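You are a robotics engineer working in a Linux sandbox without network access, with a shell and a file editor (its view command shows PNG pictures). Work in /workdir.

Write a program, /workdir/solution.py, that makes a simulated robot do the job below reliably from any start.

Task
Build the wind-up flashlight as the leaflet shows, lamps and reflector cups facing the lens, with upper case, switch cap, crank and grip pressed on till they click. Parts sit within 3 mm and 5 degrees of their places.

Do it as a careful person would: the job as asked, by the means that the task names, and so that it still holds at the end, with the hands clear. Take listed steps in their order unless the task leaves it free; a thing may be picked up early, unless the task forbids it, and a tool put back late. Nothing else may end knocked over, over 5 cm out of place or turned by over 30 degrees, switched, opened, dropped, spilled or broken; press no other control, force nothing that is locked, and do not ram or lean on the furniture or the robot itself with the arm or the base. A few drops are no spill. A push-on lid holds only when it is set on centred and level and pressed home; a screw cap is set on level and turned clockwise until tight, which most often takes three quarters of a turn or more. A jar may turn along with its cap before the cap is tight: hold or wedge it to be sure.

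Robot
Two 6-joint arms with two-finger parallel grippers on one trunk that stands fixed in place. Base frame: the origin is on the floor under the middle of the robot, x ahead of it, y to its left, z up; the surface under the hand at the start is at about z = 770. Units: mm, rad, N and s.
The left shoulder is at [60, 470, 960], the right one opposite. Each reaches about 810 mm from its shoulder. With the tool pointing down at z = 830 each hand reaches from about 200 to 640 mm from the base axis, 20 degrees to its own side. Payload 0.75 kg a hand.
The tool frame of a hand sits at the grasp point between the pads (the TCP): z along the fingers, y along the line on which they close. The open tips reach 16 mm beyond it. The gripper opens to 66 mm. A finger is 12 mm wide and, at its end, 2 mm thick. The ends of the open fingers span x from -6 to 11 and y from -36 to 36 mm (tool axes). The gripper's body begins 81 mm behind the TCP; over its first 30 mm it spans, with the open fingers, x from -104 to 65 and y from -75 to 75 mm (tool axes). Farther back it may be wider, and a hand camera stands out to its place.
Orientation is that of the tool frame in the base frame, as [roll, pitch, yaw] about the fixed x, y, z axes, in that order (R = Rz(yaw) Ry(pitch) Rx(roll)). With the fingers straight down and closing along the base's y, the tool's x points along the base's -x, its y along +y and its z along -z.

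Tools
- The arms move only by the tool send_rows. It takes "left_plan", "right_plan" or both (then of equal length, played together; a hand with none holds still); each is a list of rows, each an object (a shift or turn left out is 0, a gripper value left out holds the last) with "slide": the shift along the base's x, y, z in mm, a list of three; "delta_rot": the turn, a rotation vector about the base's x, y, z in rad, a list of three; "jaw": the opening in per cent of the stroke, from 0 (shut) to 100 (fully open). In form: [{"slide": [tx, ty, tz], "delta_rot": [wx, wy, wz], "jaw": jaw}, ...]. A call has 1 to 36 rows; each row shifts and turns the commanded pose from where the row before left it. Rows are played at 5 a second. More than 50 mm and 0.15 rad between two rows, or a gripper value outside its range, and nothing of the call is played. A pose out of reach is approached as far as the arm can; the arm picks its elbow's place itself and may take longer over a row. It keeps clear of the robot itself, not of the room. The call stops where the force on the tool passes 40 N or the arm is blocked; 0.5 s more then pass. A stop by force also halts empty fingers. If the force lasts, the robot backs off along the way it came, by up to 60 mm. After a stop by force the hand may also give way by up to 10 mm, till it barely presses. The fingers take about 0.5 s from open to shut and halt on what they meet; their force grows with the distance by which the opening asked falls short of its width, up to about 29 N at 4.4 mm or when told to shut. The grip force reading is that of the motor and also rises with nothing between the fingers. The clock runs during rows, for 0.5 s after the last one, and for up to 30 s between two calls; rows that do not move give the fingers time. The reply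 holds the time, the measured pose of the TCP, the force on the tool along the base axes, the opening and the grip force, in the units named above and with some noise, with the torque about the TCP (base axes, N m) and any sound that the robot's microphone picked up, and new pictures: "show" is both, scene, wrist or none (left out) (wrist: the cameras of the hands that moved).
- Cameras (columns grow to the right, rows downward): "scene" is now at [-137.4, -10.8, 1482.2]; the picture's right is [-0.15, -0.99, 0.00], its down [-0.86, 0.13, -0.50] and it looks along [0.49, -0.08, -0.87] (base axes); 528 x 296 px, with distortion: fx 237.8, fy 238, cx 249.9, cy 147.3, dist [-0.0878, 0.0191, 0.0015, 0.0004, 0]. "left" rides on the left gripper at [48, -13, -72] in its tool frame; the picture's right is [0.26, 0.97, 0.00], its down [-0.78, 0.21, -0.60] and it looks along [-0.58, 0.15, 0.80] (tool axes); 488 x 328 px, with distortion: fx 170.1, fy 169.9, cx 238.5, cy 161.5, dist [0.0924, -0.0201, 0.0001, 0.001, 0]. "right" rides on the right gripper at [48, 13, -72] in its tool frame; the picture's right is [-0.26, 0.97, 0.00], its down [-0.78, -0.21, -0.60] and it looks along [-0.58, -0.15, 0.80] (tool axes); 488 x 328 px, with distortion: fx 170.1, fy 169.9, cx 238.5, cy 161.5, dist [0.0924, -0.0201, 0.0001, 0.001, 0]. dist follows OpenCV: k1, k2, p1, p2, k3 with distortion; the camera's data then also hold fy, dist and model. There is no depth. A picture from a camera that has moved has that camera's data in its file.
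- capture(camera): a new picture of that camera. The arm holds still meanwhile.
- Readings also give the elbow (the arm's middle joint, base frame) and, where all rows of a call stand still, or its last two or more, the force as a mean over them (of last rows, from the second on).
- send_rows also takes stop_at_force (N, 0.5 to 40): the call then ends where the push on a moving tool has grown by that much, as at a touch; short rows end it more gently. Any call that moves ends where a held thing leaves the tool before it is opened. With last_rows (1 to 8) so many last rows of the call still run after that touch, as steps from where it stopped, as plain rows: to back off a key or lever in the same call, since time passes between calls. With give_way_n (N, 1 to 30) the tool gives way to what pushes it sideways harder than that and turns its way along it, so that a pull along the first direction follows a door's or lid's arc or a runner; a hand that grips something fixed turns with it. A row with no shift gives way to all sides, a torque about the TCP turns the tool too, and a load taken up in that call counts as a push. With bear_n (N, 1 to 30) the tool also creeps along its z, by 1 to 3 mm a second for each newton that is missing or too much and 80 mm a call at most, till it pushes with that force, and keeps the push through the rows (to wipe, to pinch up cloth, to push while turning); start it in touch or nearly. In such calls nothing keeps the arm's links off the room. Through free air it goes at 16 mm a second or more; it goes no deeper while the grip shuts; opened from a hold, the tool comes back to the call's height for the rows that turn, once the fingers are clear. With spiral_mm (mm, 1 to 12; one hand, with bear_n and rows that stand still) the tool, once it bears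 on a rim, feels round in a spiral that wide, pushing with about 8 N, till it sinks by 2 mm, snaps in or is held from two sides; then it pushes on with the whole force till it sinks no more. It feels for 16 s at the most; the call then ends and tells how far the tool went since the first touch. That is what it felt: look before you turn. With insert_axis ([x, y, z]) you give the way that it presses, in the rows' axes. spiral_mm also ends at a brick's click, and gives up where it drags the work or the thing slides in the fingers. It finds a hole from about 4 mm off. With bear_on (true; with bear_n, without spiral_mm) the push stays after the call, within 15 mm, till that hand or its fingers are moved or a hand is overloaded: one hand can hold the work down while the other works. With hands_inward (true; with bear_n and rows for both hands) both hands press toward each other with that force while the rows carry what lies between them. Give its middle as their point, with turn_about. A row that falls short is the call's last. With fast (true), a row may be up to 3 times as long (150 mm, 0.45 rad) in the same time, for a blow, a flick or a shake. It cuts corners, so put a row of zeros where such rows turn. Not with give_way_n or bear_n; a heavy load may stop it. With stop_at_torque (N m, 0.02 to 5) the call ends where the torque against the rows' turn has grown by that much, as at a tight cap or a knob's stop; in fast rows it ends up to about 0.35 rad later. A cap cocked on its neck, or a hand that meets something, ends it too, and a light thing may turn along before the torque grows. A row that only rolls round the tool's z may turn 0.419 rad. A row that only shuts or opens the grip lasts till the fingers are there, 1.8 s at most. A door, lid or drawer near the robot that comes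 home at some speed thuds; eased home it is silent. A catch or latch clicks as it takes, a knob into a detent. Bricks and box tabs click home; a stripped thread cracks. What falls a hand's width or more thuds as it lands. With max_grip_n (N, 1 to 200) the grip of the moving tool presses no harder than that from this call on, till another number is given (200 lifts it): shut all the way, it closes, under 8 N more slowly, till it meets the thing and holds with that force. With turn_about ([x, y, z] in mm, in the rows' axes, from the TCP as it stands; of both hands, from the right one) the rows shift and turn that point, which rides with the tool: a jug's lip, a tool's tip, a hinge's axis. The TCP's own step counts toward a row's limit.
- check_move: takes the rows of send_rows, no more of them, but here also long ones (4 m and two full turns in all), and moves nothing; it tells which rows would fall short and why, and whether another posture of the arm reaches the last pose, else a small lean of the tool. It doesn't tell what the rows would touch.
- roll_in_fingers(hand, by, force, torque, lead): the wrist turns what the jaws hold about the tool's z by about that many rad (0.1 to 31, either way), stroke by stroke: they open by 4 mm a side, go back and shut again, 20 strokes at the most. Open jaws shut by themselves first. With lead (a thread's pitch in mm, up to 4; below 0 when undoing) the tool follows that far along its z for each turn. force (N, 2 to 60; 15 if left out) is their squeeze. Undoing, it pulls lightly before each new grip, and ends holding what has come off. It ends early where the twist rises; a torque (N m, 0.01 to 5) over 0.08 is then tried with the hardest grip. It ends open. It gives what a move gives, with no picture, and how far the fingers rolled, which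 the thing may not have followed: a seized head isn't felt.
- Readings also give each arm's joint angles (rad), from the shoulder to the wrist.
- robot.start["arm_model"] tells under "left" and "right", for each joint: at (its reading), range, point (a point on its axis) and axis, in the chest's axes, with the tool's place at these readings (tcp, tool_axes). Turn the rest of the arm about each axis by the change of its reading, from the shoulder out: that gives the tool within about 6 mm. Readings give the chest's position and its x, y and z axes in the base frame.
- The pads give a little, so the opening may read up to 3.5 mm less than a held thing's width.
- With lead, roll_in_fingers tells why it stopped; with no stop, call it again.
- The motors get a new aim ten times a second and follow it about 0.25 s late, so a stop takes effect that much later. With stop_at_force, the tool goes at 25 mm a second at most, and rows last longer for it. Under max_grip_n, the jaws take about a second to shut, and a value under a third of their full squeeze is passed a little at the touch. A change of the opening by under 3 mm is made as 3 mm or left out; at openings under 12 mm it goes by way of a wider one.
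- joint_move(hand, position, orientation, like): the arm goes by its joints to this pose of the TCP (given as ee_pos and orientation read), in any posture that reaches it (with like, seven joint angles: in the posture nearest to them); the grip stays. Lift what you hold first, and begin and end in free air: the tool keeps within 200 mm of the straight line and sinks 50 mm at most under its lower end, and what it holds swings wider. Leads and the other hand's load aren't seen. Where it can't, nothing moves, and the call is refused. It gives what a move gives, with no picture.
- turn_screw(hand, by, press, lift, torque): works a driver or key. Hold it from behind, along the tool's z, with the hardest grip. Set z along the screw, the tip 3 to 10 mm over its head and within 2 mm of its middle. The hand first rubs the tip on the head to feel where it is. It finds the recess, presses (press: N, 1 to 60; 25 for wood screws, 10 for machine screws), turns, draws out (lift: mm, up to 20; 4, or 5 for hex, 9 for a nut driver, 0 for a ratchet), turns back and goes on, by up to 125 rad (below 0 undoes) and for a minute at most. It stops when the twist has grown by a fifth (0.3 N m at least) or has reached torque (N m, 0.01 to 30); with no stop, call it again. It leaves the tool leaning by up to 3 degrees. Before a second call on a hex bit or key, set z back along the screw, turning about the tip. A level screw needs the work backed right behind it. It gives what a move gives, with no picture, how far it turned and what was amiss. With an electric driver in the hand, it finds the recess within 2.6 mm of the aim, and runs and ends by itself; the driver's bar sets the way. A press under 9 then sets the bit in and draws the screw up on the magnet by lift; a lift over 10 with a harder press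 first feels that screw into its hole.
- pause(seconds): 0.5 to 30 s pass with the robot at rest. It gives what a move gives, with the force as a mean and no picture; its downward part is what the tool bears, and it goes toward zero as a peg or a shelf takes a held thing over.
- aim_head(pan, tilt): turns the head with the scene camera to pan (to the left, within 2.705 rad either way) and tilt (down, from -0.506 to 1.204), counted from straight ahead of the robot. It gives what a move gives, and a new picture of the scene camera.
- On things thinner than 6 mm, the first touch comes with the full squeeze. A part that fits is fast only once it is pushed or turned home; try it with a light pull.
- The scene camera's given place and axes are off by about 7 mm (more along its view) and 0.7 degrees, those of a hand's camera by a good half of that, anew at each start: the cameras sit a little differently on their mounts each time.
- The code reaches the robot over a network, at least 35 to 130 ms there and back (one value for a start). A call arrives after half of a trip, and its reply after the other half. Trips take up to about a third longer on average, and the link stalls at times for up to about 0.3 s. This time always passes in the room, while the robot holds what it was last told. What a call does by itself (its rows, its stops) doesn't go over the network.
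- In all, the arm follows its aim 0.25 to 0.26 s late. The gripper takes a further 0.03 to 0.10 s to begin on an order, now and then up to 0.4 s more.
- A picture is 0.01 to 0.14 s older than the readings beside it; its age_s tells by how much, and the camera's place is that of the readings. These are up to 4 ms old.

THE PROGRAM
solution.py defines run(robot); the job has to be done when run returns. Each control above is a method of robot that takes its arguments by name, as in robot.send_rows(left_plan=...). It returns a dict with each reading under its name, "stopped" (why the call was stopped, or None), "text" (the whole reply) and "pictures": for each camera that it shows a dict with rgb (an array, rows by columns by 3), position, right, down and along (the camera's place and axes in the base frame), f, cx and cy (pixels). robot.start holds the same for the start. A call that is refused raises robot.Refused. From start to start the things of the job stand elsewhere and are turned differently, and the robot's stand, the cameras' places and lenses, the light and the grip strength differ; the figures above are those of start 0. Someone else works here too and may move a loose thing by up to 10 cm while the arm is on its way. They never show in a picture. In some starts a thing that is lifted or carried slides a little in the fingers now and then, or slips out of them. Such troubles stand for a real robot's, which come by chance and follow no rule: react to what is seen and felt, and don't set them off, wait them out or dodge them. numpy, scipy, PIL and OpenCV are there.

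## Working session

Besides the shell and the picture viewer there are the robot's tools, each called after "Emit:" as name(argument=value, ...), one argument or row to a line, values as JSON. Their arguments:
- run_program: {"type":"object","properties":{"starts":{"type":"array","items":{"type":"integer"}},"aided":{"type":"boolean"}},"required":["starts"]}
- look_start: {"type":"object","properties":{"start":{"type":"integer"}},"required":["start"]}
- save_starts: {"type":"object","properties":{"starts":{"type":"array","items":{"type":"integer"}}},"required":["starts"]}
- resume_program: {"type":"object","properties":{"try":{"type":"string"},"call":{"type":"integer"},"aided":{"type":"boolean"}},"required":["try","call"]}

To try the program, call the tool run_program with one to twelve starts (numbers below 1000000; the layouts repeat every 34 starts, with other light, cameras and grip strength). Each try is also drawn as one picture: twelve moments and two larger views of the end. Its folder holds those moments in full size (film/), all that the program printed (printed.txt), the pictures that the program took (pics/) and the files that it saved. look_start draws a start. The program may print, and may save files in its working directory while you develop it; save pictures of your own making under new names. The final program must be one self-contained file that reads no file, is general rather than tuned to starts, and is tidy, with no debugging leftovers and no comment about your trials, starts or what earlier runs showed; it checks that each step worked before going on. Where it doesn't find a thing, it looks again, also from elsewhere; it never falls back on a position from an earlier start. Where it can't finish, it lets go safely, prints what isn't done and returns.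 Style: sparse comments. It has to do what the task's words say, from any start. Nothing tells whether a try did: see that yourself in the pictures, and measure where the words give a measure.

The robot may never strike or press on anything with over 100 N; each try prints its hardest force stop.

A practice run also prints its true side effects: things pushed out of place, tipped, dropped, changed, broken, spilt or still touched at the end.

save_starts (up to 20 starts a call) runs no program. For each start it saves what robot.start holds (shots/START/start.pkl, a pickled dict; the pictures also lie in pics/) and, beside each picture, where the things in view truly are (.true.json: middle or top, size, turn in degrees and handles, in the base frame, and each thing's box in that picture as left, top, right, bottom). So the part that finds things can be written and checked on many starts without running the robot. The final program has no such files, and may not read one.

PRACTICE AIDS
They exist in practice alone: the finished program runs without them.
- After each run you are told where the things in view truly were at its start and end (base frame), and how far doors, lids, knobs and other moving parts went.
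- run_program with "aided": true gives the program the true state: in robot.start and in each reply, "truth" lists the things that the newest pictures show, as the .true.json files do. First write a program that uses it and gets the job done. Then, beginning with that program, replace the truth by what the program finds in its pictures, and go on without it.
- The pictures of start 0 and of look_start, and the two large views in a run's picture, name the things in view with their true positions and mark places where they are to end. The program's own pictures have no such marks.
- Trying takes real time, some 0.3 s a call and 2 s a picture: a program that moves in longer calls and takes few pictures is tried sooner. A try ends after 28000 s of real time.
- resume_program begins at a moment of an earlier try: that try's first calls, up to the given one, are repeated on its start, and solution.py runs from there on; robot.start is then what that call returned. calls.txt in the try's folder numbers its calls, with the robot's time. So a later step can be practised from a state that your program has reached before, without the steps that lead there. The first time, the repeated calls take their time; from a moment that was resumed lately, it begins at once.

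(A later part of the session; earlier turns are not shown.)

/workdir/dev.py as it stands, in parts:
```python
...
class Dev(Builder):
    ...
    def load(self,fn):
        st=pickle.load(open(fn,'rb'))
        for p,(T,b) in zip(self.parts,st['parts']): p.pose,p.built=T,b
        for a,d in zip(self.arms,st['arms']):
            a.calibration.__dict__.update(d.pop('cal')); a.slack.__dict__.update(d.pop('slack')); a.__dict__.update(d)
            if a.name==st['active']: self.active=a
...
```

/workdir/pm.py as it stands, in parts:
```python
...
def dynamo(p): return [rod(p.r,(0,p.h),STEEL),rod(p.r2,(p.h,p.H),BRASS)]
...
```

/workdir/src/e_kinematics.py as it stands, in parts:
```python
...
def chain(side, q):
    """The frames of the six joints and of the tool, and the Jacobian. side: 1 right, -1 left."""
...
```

Emit:
run_program(
  starts=[0],
  aided=true,
)

```text
start 0: the program ran to its end; ended at 1285 s after 763 calls; force stops 1, the hardest at 47 N; side effects: none; picture: runs/019_start0/film.png
truly, at the start (base frame, mm): dynamo middle [303.0, 185.0, 791.0], turned 111.0 degrees; storage cell middle [359.0, 199.0, 789.0], turned 135.0 degrees; storage cell middle [383.0, 251.0, 789.0], turned -106.0 degrees; small gear middle [444.0, 388.0, 779.0], turned -43.0 degrees; middle gear middle [345.0, 366.0, 781.0], turned 5.0 degrees; drive gear middle [274.0, 279.0, 792.0], turned -115.0 degrees; lamp board middle [420.0, -65.0, 794.0], turned -90.0 degrees; triple reflector middle [496.0, -178.0, 776.0], turned 14.0 degrees; front lens middle [420.0, -125.0, 794.0], turned -90.0 degrees; upper case middle [310.0, 70.0, 792.0], turned -90.0 degrees; switch cap middle [267.0, -205.0, 783.0], turned -155.0 degrees; winding crank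 middle [259.0, -77.0, 786.0], turned 79.0 degrees; crank grip middle [323.0, -48.0, 786.0], turned 54.0 degrees; dead battery middle [298.0, 480.0, 798.0], turned 147.0 degrees; new white battery middle [262.0, 480.0, 798.0], turned 147.0 degrees; flashlight leaflet middle [602.0, 180.0, 903.0], turned -91.0 degrees
truly, at the end (base frame, mm): upper case middle [419.0, 69.0, 812.0], turned -90.0 degrees; winding crank middle [429.0, 77.0, 830.0], turned -108.0 degrees; crank grip middle [414.0, 103.0, 828.0], turned -179.0 degrees; lower case middle [419.0, 69.0, 796.0], turned -90.0 degrees; assembly board middle [360.0, 70.0, 779.0], turned -90.0 degrees; flashlight leaflet middle [602.0, 180.0, 903.0], turned -91.0 degrees; dead battery middle [298.0, 480.0, 798.0], turned 147.0 degrees; new white battery middle [262.0, 480.0, 798.0], turned 147.0 degrees; dead battery middle [298.0, 525.0, 798.0], turned 147.0 degrees; new white battery middle [262.0, 525.0, 798.0], turned 147.0 degrees; battery stand middle [280.0, 525.0, 781.0], turned -90.0 degrees; dead battery middle [298.0, 570.0, 798.0], turned 147.0 degrees; new white battery middle [262.0, 570.0, 798.0], turned 147.0 degrees; flat battery box middle [558.0, -135.0, 791.0], turned -81.0 degrees; battery tester middle [680.0, -180.0, 787.0], turned -90.0 degrees; test battery box middle [542.0, -280.0, 791.0], turned -95.0 degrees
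0 -0.1,0.8,10.0
   inspect 0.39
crank left cost 0.2 w 17.6 lean 8/0 True
   before 0.47 -0.0,-0.4,-0.1,-0.0,-0.2,-0.6
   near 0.37 -0.2,-0.0,0.2,0.1,0.1,-0.1
   grasp miss 0.0,-0.7,-1.2,0.8,0.4,-0.1
   shut w17.1 F0,-2,-0 
   in hand 0.32 0.3,-0.4,0.1,-0.1,-1.6,-1.7
   in hand 0.28 0.0,-0.0,0.0,-0.0,-0.1,-0.1
   turn 0.1,-0.6,19.9,0.3,-0.1,-0.2
   lower 0.9,0.7,14.4 0.2,0.6,12.6 0.7,0.1,11.2 0.2,-0.0,9.3 0.1,-0.3,7.4 0.0,0.3,6.4 0.1,0.6,6.1 0.2,0.6,5.8 0.4,0.7,5.8
   push 4 0.3,0.4,6.0 w17.0 F1,1,10 
   push 8 0.2,0.2,5.5 w17.0 F-2,4,14 
   push 14 0.3,0.5,5.2 w17.0 F4,-3,23 heard: snap
   push 20 0.4,0.3,4.0 w17.1 F4,-3,26 
   push 26 -0.5,-0.1,-2.5 w17.0 F4,-3,26 
   relaxed -0.3,-0.5,-2.5 w17.0 F-4,5,-0 
   seated 0.38 -0.4,0.3,3.7,0.3,-3.8,0.3
saved s11 658
   inspect 0.06
switch cap right cost 0.9 w 14 lean 15/15 True
   before 0.03 -0.0,0.0,0.0,0.0,0.0,0.0
   near 0.03 -0.0,-0.0,0.0,0.0,-0.0,-0.0
   grasp miss -0.0,-0.0,0.8,1.1,-0.2,0.2
   shut w0.0 F-2,-3,0 
   in hand 0.03 0.0,0.0,0.0,-0.0,-0.0,0.0
   in hand 0.04 -0.0,-0.0,-0.0,0.0,-0.0,-0.0
   turn 1.3,0.1,8.8,-0.5,0.0,-0.1
   lower 0.4,-0.0,6.1 0.1,0.2,4.5 -0.2,0.5,4.4 -0.9,0.7,4.3
   spiral -9.0,-4.2,-1.3 w0.0 F2,2,9 the right tool went since the first touch: [-5.0, 8.1, -5.4]
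   push 4 -9.2,-4.0,-1.7 w0.0 F-8,-14,20 heard: snap
   push 8 -9.3,-3.5,-1.9 w0.0 F-10,-16,24 
   push 14 -9.2,-3.6,-2.0 w0.0 F-8,-14,28 
   push 20 -9.0,-3.8,-2.1 w0.0 F-6,-12,31 
   push 26 -8.1,-4.6,-2.1 w0.0 F-7,-13,37 
   relaxed -11.1,-2.8,-1.2 w0.0 F-6,-10,7 
   seated 0.02 -0.0,0.0,0.3,-0.0,-0.0,-0.0
saved s12 706
   inspect 0.32
grip right cost 4.0 w 14.6 lean 38/53 True
   before 0.28 -0.1,0.0,-0.0,0.0,-0.0,-0.1
   near 0.22 -0.0,-0.1,0.0,0.0,-0.0,-0.1
   grasp miss 0.1,-0.6,1.2,0.6,-0.5,-0.4
   shut w13.8 F8,4,4 
   in hand 0.23 -0.1,-0.0,-0.1,0.0,-0.2,-0.0
   in hand 0.25 -0.0,-0.0,-0.0,0.0,-0.1,-0.0
   turn 3.5,2.3,14.6,0.2,-0.3,-0.4
   lower -0.3,0.1,9.8 -0.6,-0.5,8.4 -0.4,-0.7,7.1 -0.3,-0.6,5.3 0.8,-0.7,1.2 1.0,-0.4,-2.1
   push 4 3.6,-4.3,-12.8 w13.8 F2,6,9 
   push 8 4.7,-6.1,-13.3 w13.8 F4,5,16 
   push 14 5.9,-8.0,-13.5 w13.9 F5,2,27 
   push 20 6.4,-10.6,-15.6 w14.1 F8,6,32 
   push 26 7.2,-11.1,-12.5 w13.9 F-1,-2,1 stops so far: 1, the hardest at 47 N | stopped in row 3 (right hand): the force on the tool passed its limit at 47 N (the readings are from after the
   relaxed 4.8,-9.2,-8.2 w13.9 F-1,-1,-2 stops so far: 1, the hardest at 47 N
   seated 0.06 0.1,0.0,-0.7,0.0,0.2,-0.0
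end 763 60.823141564
```

```bash
cd /workdir
head -n 118 runs/019_start0/printed.txt | grep -v -e '^   before' -e '^   near' -e '^saved' -e '^   inspect' | cut -c1-260
```

```text
dynamo left cost 0.5 w 8.6 lean 1/0 True
   grasp miss 0.4,-0.0,0.2,-0.0,-0.8,-0.4
   shut w5.3 F-4,4,3 
   in hand 0.19 -0.0,0.0,-0.0,-0.0,-0.1,0.0
   in hand 0.16 0.0,0.0,0.0,-0.0,0.0,0.0
   turn -0.8,-2.4,7.0,-0.2,0.3,0.3
   lower -0.1,-0.7,4.5 0.3,-0.4,2.1 0.8,0.6,1.3 0.3,0.5,0.3
   relaxed -0.1,-0.1,0.5 w5.3 F-1,2,-0 
   seated 0.28 -0.2,0.2,-0.1,-1.3,-0.7,-0.0
first cell left cost 0.6 w 15 lean 8/8 True
   grasp miss -0.1,-0.2,0.6,0.1,-0.4,0.7
   shut w13.6 F1,-1,7 
   in hand 0.16 -0.1,0.0,-0.0,-0.0,-0.0,0.0
   in hand 0.17 -0.0,0.0,-0.0,-0.0,-0.0,0.0
   turn -0.2,-1.0,11.4,-0.1,0.1,0.2
   lower 1.3,-0.5,6.1 1.6,0.1,4.6 1.8,0.2,4.7 1.6,0.3,4.7
   spiral 0.2,1.6,-0.3 w13.6 F-2,2,4 the left tool went since the first touch: [1.5, 1.7, -5.0] | stopped in row 2 (left hand): it sank and bears again, or is held from two sides; the commanded pose is now th
   relaxed 0.6,1.4,0.0 w13.6 F0,-0,-4 
   seated 0.16 -0.2,0.3,-0.4,-0.7,-0.5,0.0
second cell left cost 0.5 w 15 lean 0/0 True
   grasp miss -0.2,-0.3,-0.3,-0.2,-0.2,0.0
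   shut w13.4 F2,-0,6 
   in hand 0.16 -0.1,0.0,-0.0,0.0,0.1,-0.0
   in hand 0.21 -0.0,0.0,-0.0,0.0,0.0,-0.0
   turn -1.4,-1.3,6.8,-0.2,0.0,0.2
   lower 0.3,0.4,4.5 0.9,0.7,1.6 0.9,0.8,1.6 0.8,0.8,0.9 0.8,0.7,0.7 0.8,0.7,0.7
   relaxed 0.9,0.7,2.0 w13.3 F-5,7,-1 
   seated 0.20 0.0,0.1,0.1,-0.2,0.3,0.0
small gear left cost 0.0 w 11.6 lean 0/0 True
   grasp miss 0.1,-0.3,-0.4,-0.3,-0.4,0.1
   shut w9.4 F2,-1,4 
   in hand 0.28 0.1,0.0,-0.1,-0.0,0.3,-0.0
   in hand 0.26 -0.0,0.0,-0.0,-0.0,0.1,0.0
   turn -1.8,-0.9,11.1,-0.1,0.3,-0.0
   lower 0.3,-0.4,7.4 0.1,0.1,6.0 0.4,0.3,4.2 0.1,0.0,2.0 0.1,0.1,0.9 0.4,0.2,1.0 0.8,0.5,1.1
   push 4 0.7,0.6,1.0 w9.4 F0,-0,11 
   push 8 0.5,0.7,1.0 w9.4 F2,-2,18 
   relaxed 0.8,0.4,0.9 w9.4 F2,-1,2 
   seated 0.41 0.7,0.6,0.6,-0.1,-0.2,0.0
middle gear left cost 0.2 w 11.6 lean 8/8 True
   grasp miss 0.0,-0.3,-0.4,0.5,0.1,0.2
   shut w9.6 F1,-1,0 
   in hand 0.22 0.1,0.0,-0.0,-0.0,0.1,0.0
   in hand 0.21 0.0,0.0,-0.0,-0.0,0.0,0.0
   turn -1.0,-0.2,12.0,-0.1,-0.1,0.2
   lower 0.7,0.5,8.5 0.6,0.4,7.6 0.6,0.4,6.8 0.0,-0.0,4.4 0.5,0.3,3.7 0.3,0.2,2.9 0.5,0.4,2.1 0.4,0.3,1.9 0.3,0.3,1.7
   push 4 -0.4,-0.3,-0.6 w9.6 F-1,0,6 
   push 8 -0.6,-0.3,-0.6 w9.6 F1,-1,13 
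   relaxed -0.4,-0.6,-0.6 w9.6 F-2,1,-1 
   seated 0.35 -0.0,0.0,-0.1,0.8,-0.0,0.0
drive gear left cost 0.0 w 9.0 lean 0/0 True
   grasp miss 0.0,0.2,-0.7,-0.5,1.5,0.4
   shut w9.0 F1,0,7 
   in hand 0.14 -0.0,0.0,0.0,-0.0,-0.1,0.0
   in hand 0.15 -0.0,0.0,-0.0,0.0,0.0,0.0
   turn -1.0,-0.6,12.0,-0.3,0.3,0.0
   lower 0.3,0.9,9.9 -0.2,0.2,7.9 0.3,0.6,7.0 0.4,0.8,6.8 0.3,0.3,6.1 0.2,0.3,4.2 -0.4,-0.3,1.1 -0.5,-0.1,-0.3
   relaxed -1.1,-1.1,-0.5 w9.0 F0,1,0 
   seated 0.19 -0.4,0.2,0.9,-0.5,-0.4,-0.0
lamp board right cost 0.7 w 3.0 lean 15/15 True
   grasp miss -0.1,0.2,0.8,0.7,0.3,-0.4
   shut w1.9 F-3,-4,-0 
   in hand 0.13 0.0,-0.0,-0.0,0.0,0.0,-0.0
   in hand 0.14 0.0,-0.0,-0.0,-0.0,0.0,-0.0
   turn 2.9,1.1,16.7,-0.3,-0.3,-0.1
   lower 0.1,0.4,14.3 0.2,0.2,12.2 -0.2,0.4,10.4 0.2,0.4,8.6 0.2,0.4,6.8 -0.1,-0.7,3.4 -0.1,-0.6,1.5 -0.5,-0.4,0.6 -0.4,-0.3,0.6 -0.5,-0.3,0.6
   relaxed -0.7,-0.1,0.7 w1.9 F3,5,0 
   seated 0.14 -0.4,-0.1,1.1,0.3,-0.7,0.1
reflector right cost 12.6 w 48 lean 29/60 False
   grasp miss -1.2,-0.8,0.7,0.4,-1.2,-0.8
   shut w47.0 F-5,-6,10 
   in hand 0.52 0.5,-0.5,-0.1,0.4,0.2,-0.8
   lower 0.2,0.2,0.5 -0.1,0.6,0.5 -0.1,0.7,0.5
reflector right cost 0.9 w 48 lean 7/8 True
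   grasp miss -0.1,-0.3,-0.1,1.1,-0.2,0.4
   shut w47.0 F-3,-2,0 
   in hand 0.27 0.3,0.1,0.2,-0.2,-0.7,0.2
   in hand 0.25 0.0,0.0,0.0,-0.0,-0.1,0.1
   turn 0.9,-0.3,17.3,-0.1,-0.5,0.0
   lower -0.5,0.4,17.2 -0.6,0.5,17.2
   spiral -1.8,0.8,3.5 w46.9 F-3,-4,0 the right tool went since the first touch: [0.3, 1.5, -13.8] | stopped in row 2 (right hand): it sank and bears again, or is held from two sides; the commanded pose is now t
   push 4 -1.8,1.0,3.4 w46.9 F1,2,3 
   push 8 -0.5,0.4,3.3 w46.9 F-0,2,6 
```

View /workdir/runs/019_start0/ov1.png

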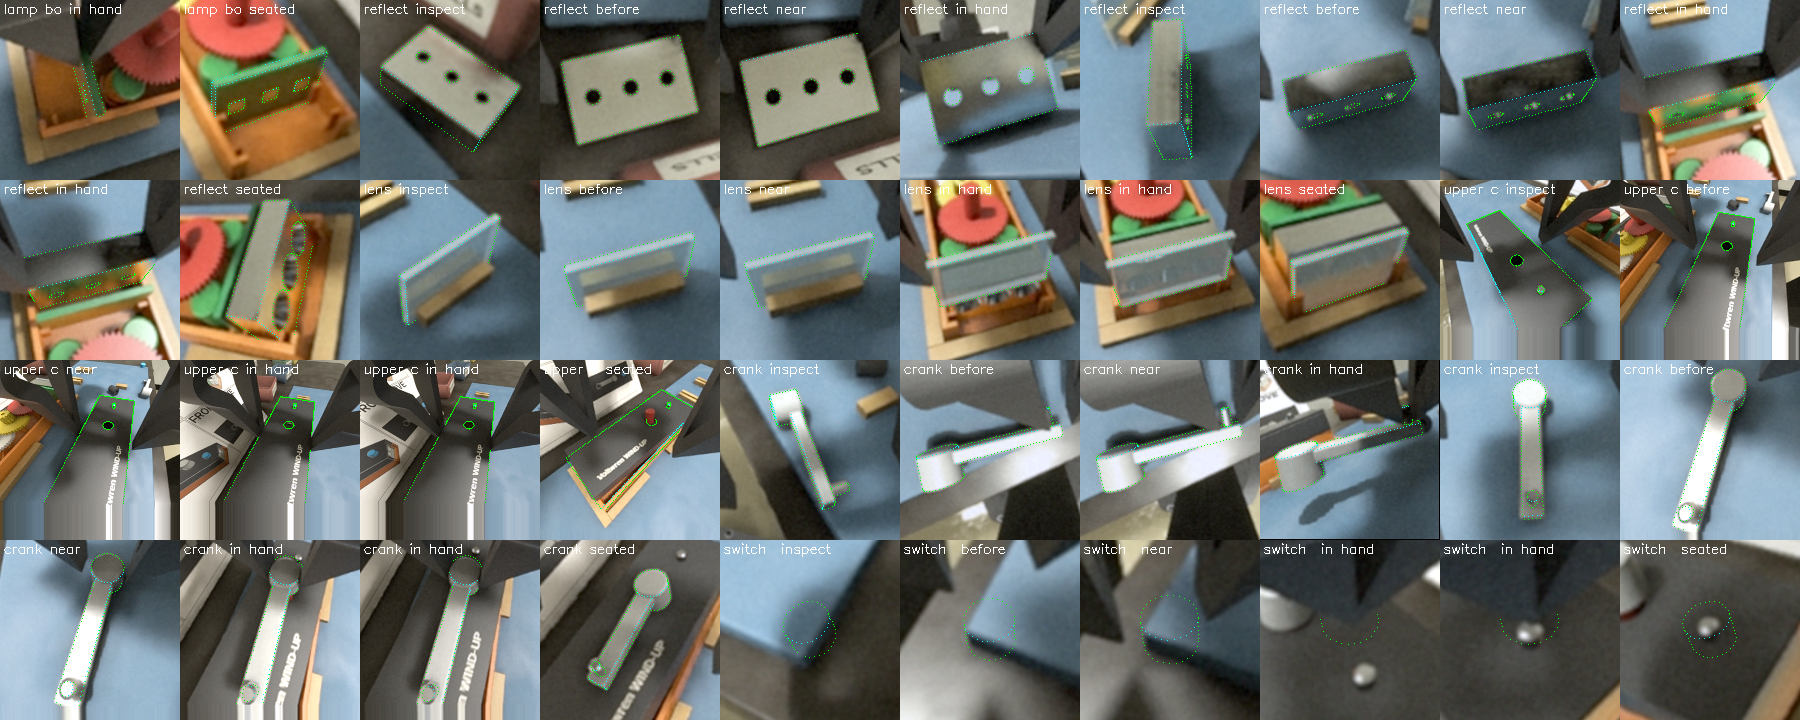

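```bash
cd /workdir; sed -n '119,160p' runs/019_start0/printed.txt | grep -v -e '^   before' -e '^   near' -e '^   inspect' | cut -c1-200; grep saved runs/019_start0/printed.txt | tr '\n' ';'; ls runs/019_start0/film
```

```text
   relaxed -2.0,1.8,5.9 w46.9 F6,6,-2 
   seated 0.22 -0.6,0.8,1.5,-0.8,-0.4,0.5
saved s8 466
lens right cost 2.8 w 48.0 lean 7/8 True
   grasp miss 0.0,-0.1,-0.2,0.7,-0.4,-0.1
   shut w46.9 F4,4,4 
   in hand 0.52 -0.3,-0.1,-0.1,0.1,-0.3,-0.1
   in hand 0.61 0.1,-0.0,0.0,0.0,0.1,-0.0
   turn 3.4,-0.3,17.0,-0.3,0.0,0.2
   lower -0.0,0.6,17.0 -0.1,0.7,17.0
   spiral -0.8,1.2,9.3 w46.9 F-5,-5,-0 the right tool went since the first touch: [0.4, 0.9, -7.5] | stopped in row 2 (right hand): it sank and bears again, or is held from two sides; the commanded po
   push 4 1.2,0.8,9.5 w46.9 F-4,-5,-0 
   push 8 1.1,1.4,8.7 w46.9 F7,10,7 
   relaxed -0.8,1.7,12.7 w46.9 F-2,-4,-3 
   seated 0.42 -0.4,0.4,1.2,-0.7,-0.2,0.6
saved s9 513
upper case left cost 0.0 w 56 lean 0/0 True
   grasp miss 0.0,0.4,-0.5,-0.4,-0.2,-0.1
   shut w55.0 F-0,1,7 
   in hand 0.35 -0.1,0.1,-0.1,-0.2,-0.0,-0.1
   in hand 0.41 -0.0,0.0,-0.0,-0.1,-0.0,-0.0
   turn 1.8,-0.2,21.9,0.3,-0.4,0.1
   lower -0.1,-0.4,16.2 0.3,0.1,15.2 0.5,0.3,14.9 0.5,0.7,14.9
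   spiral 2.0,2.0,1.3 w55.0 F3,-4,4 the left tool went since the first touch: [0.7, -1.3, -13.1] | stopped in row 2 (left hand): it sank and bears again, or is held from two sides; the commanded pose 
   push 4 2.0,2.0,1.3 w55.0 F5,-6,6 
   push 8 2.0,2.0,1.3 w55.0 F2,-2,8 
   push 14 2.0,2.0,1.1 w55.0 F6,-4,15 
   push 20 1.8,2.0,1.1 w55.0 F5,-5,16 
   push 26 1.5,1.8,1.0 w54.9 F8,-8,23 
   relaxed 2.4,2.5,2.6 w54.9 F4,-4,-2 
   seated 0.15 1.5,0.1,1.2,0.4,0.5,-0.1
saved s10 562
crank right cost 10.4 w 4.0 lean 37/54 False
saved s0 36;saved s1 83;saved s2 129;saved s3 171;saved s4 220;saved s5 275;saved s6 325;saved s7 377;saved s8 466;saved s9 513;saved s10 562;saved s11 658;saved s12 706;00_0s.png
01_33s.png
02_84s.png
03_130s.png
04_214s.png
05_302s.png
06_465s.png
07_635s.png
08_786s.png
09_919s.png
10_1143s.png
11_1285s.png
```

View /workdir/runs/019_start0/film.png

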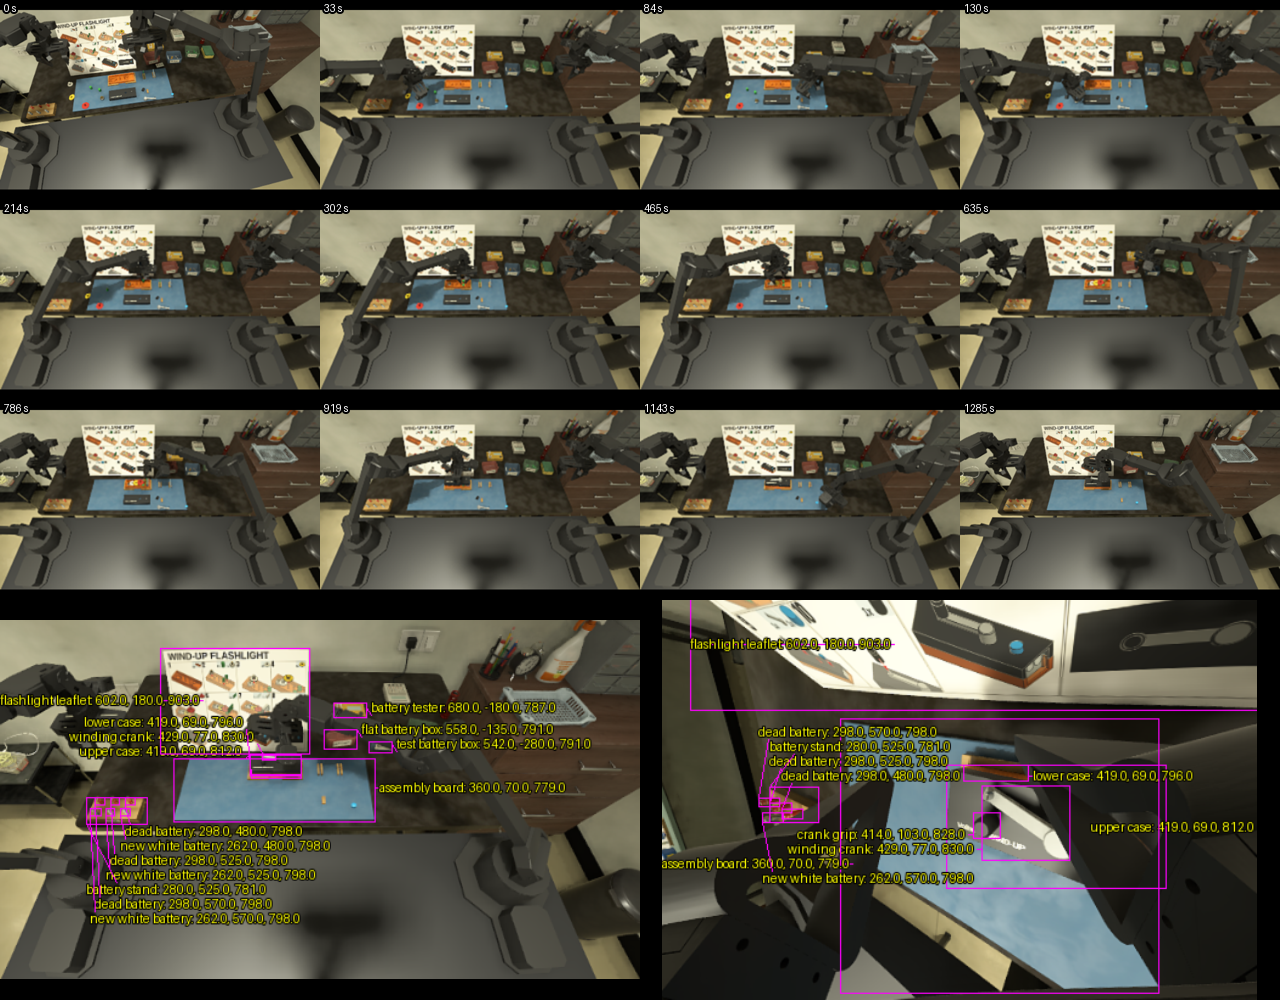

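```bash
cd /workdir
ls runs/01[2-6]_start0/*.pkl; cat > t21.py <<'E'
from dev import *
for fn in glob.glob('runs/01[4-6]_start0/log.pkl'):
    L=pickle.load(open(fn,'rb'))
    if not isinstance(L,list) or 'lead' not in L[0]: print(fn,type(L)); continue
    h='left' if 'left_width' in L[0]['r'] else 'right'; side=1 if h=='right' else -1
    tau=[]; 
    for e in L:
        J=chain(side,e['q'])[1]; tau.append(-J.T@np.r_[e['r'][h+'_contact_force'],np.array(e['r'][h+'_moment'])*1e3])
    tau=np.array(tau)/1e3; dl=np.array([e['ordered']-e['moved'] for e in L])[1:]; dt=np.diff(tau,axis=0); small=np.array([np.abs(e['ordered']).max()<.06 for e in L])[1:]
    print(fn,len(L),small.sum())
    for j in range(6):
        k=np.polyfit(dl[small,j],dt[small,j],1); print(j,'K %.1f'%k[0],'res Nm %.3f'%np.std(dt[small,j]-np.polyval(k,dl[small,j])),'sd dl mrad %.1f'%(dl[small,j].std()*1e3),'tau mean %.2f sd %.2f'%(tau[:,j].mean(),tau[:,j].std()))
E
OMP_NUM_THREADS=1 python t21.py
```

```text
runs/014_start0/log.pkl
runs/015_start0/log.pkl
runs/016_start0/log.pklTraceback (most recent call last):
  File "/workdir/t21.py", line 4, in <module>
    if not isinstance(L,list) or 'lead' not in L[0]: print(fn,type(L)); continue
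                                 ^^^^^^^^^^^^^^^^^^
ValueError: The truth value of an array with more than one element is ambiguous. Use a.any() or a.all()
```

```bash
cd /workdir; ls; wc -l src/*.py
```

```text
__pycache__
bench.pkl
boot.py
calib_bench.py
calib_bench2.py
calib_case.py
calib_finger.py
calib_parts.py
case_cal.pkl
crops.py
dev.py
findcase.py
kin.py
kinfit.py
layouts.json
lib0.py
mont.py
pics
pm.py
runs
shots
solution.py
src
src_old
start0
t1.py
t10.py
t11.py
t12.py
t13.py
t14.py
t15.py
t16.py
t17.py
t18.py
t19.py
t2.py
t20.py
t21.py
t3.py
t4.py
t5.py
t6.py
t7.py
t8.py
t8b.py
t9.py
tab.py
up.py
v
xp.py
   81 src/a_geom.py
  126 src/b_shape.py
  277 src/c_view.py
  142 src/d_models.py
  112 src/e_kinematics.py
  182 src/f_arm.py
  228 src/g_plan.py
  119 src/h_search.py
  250 src/i_job.py
 1517 total
```

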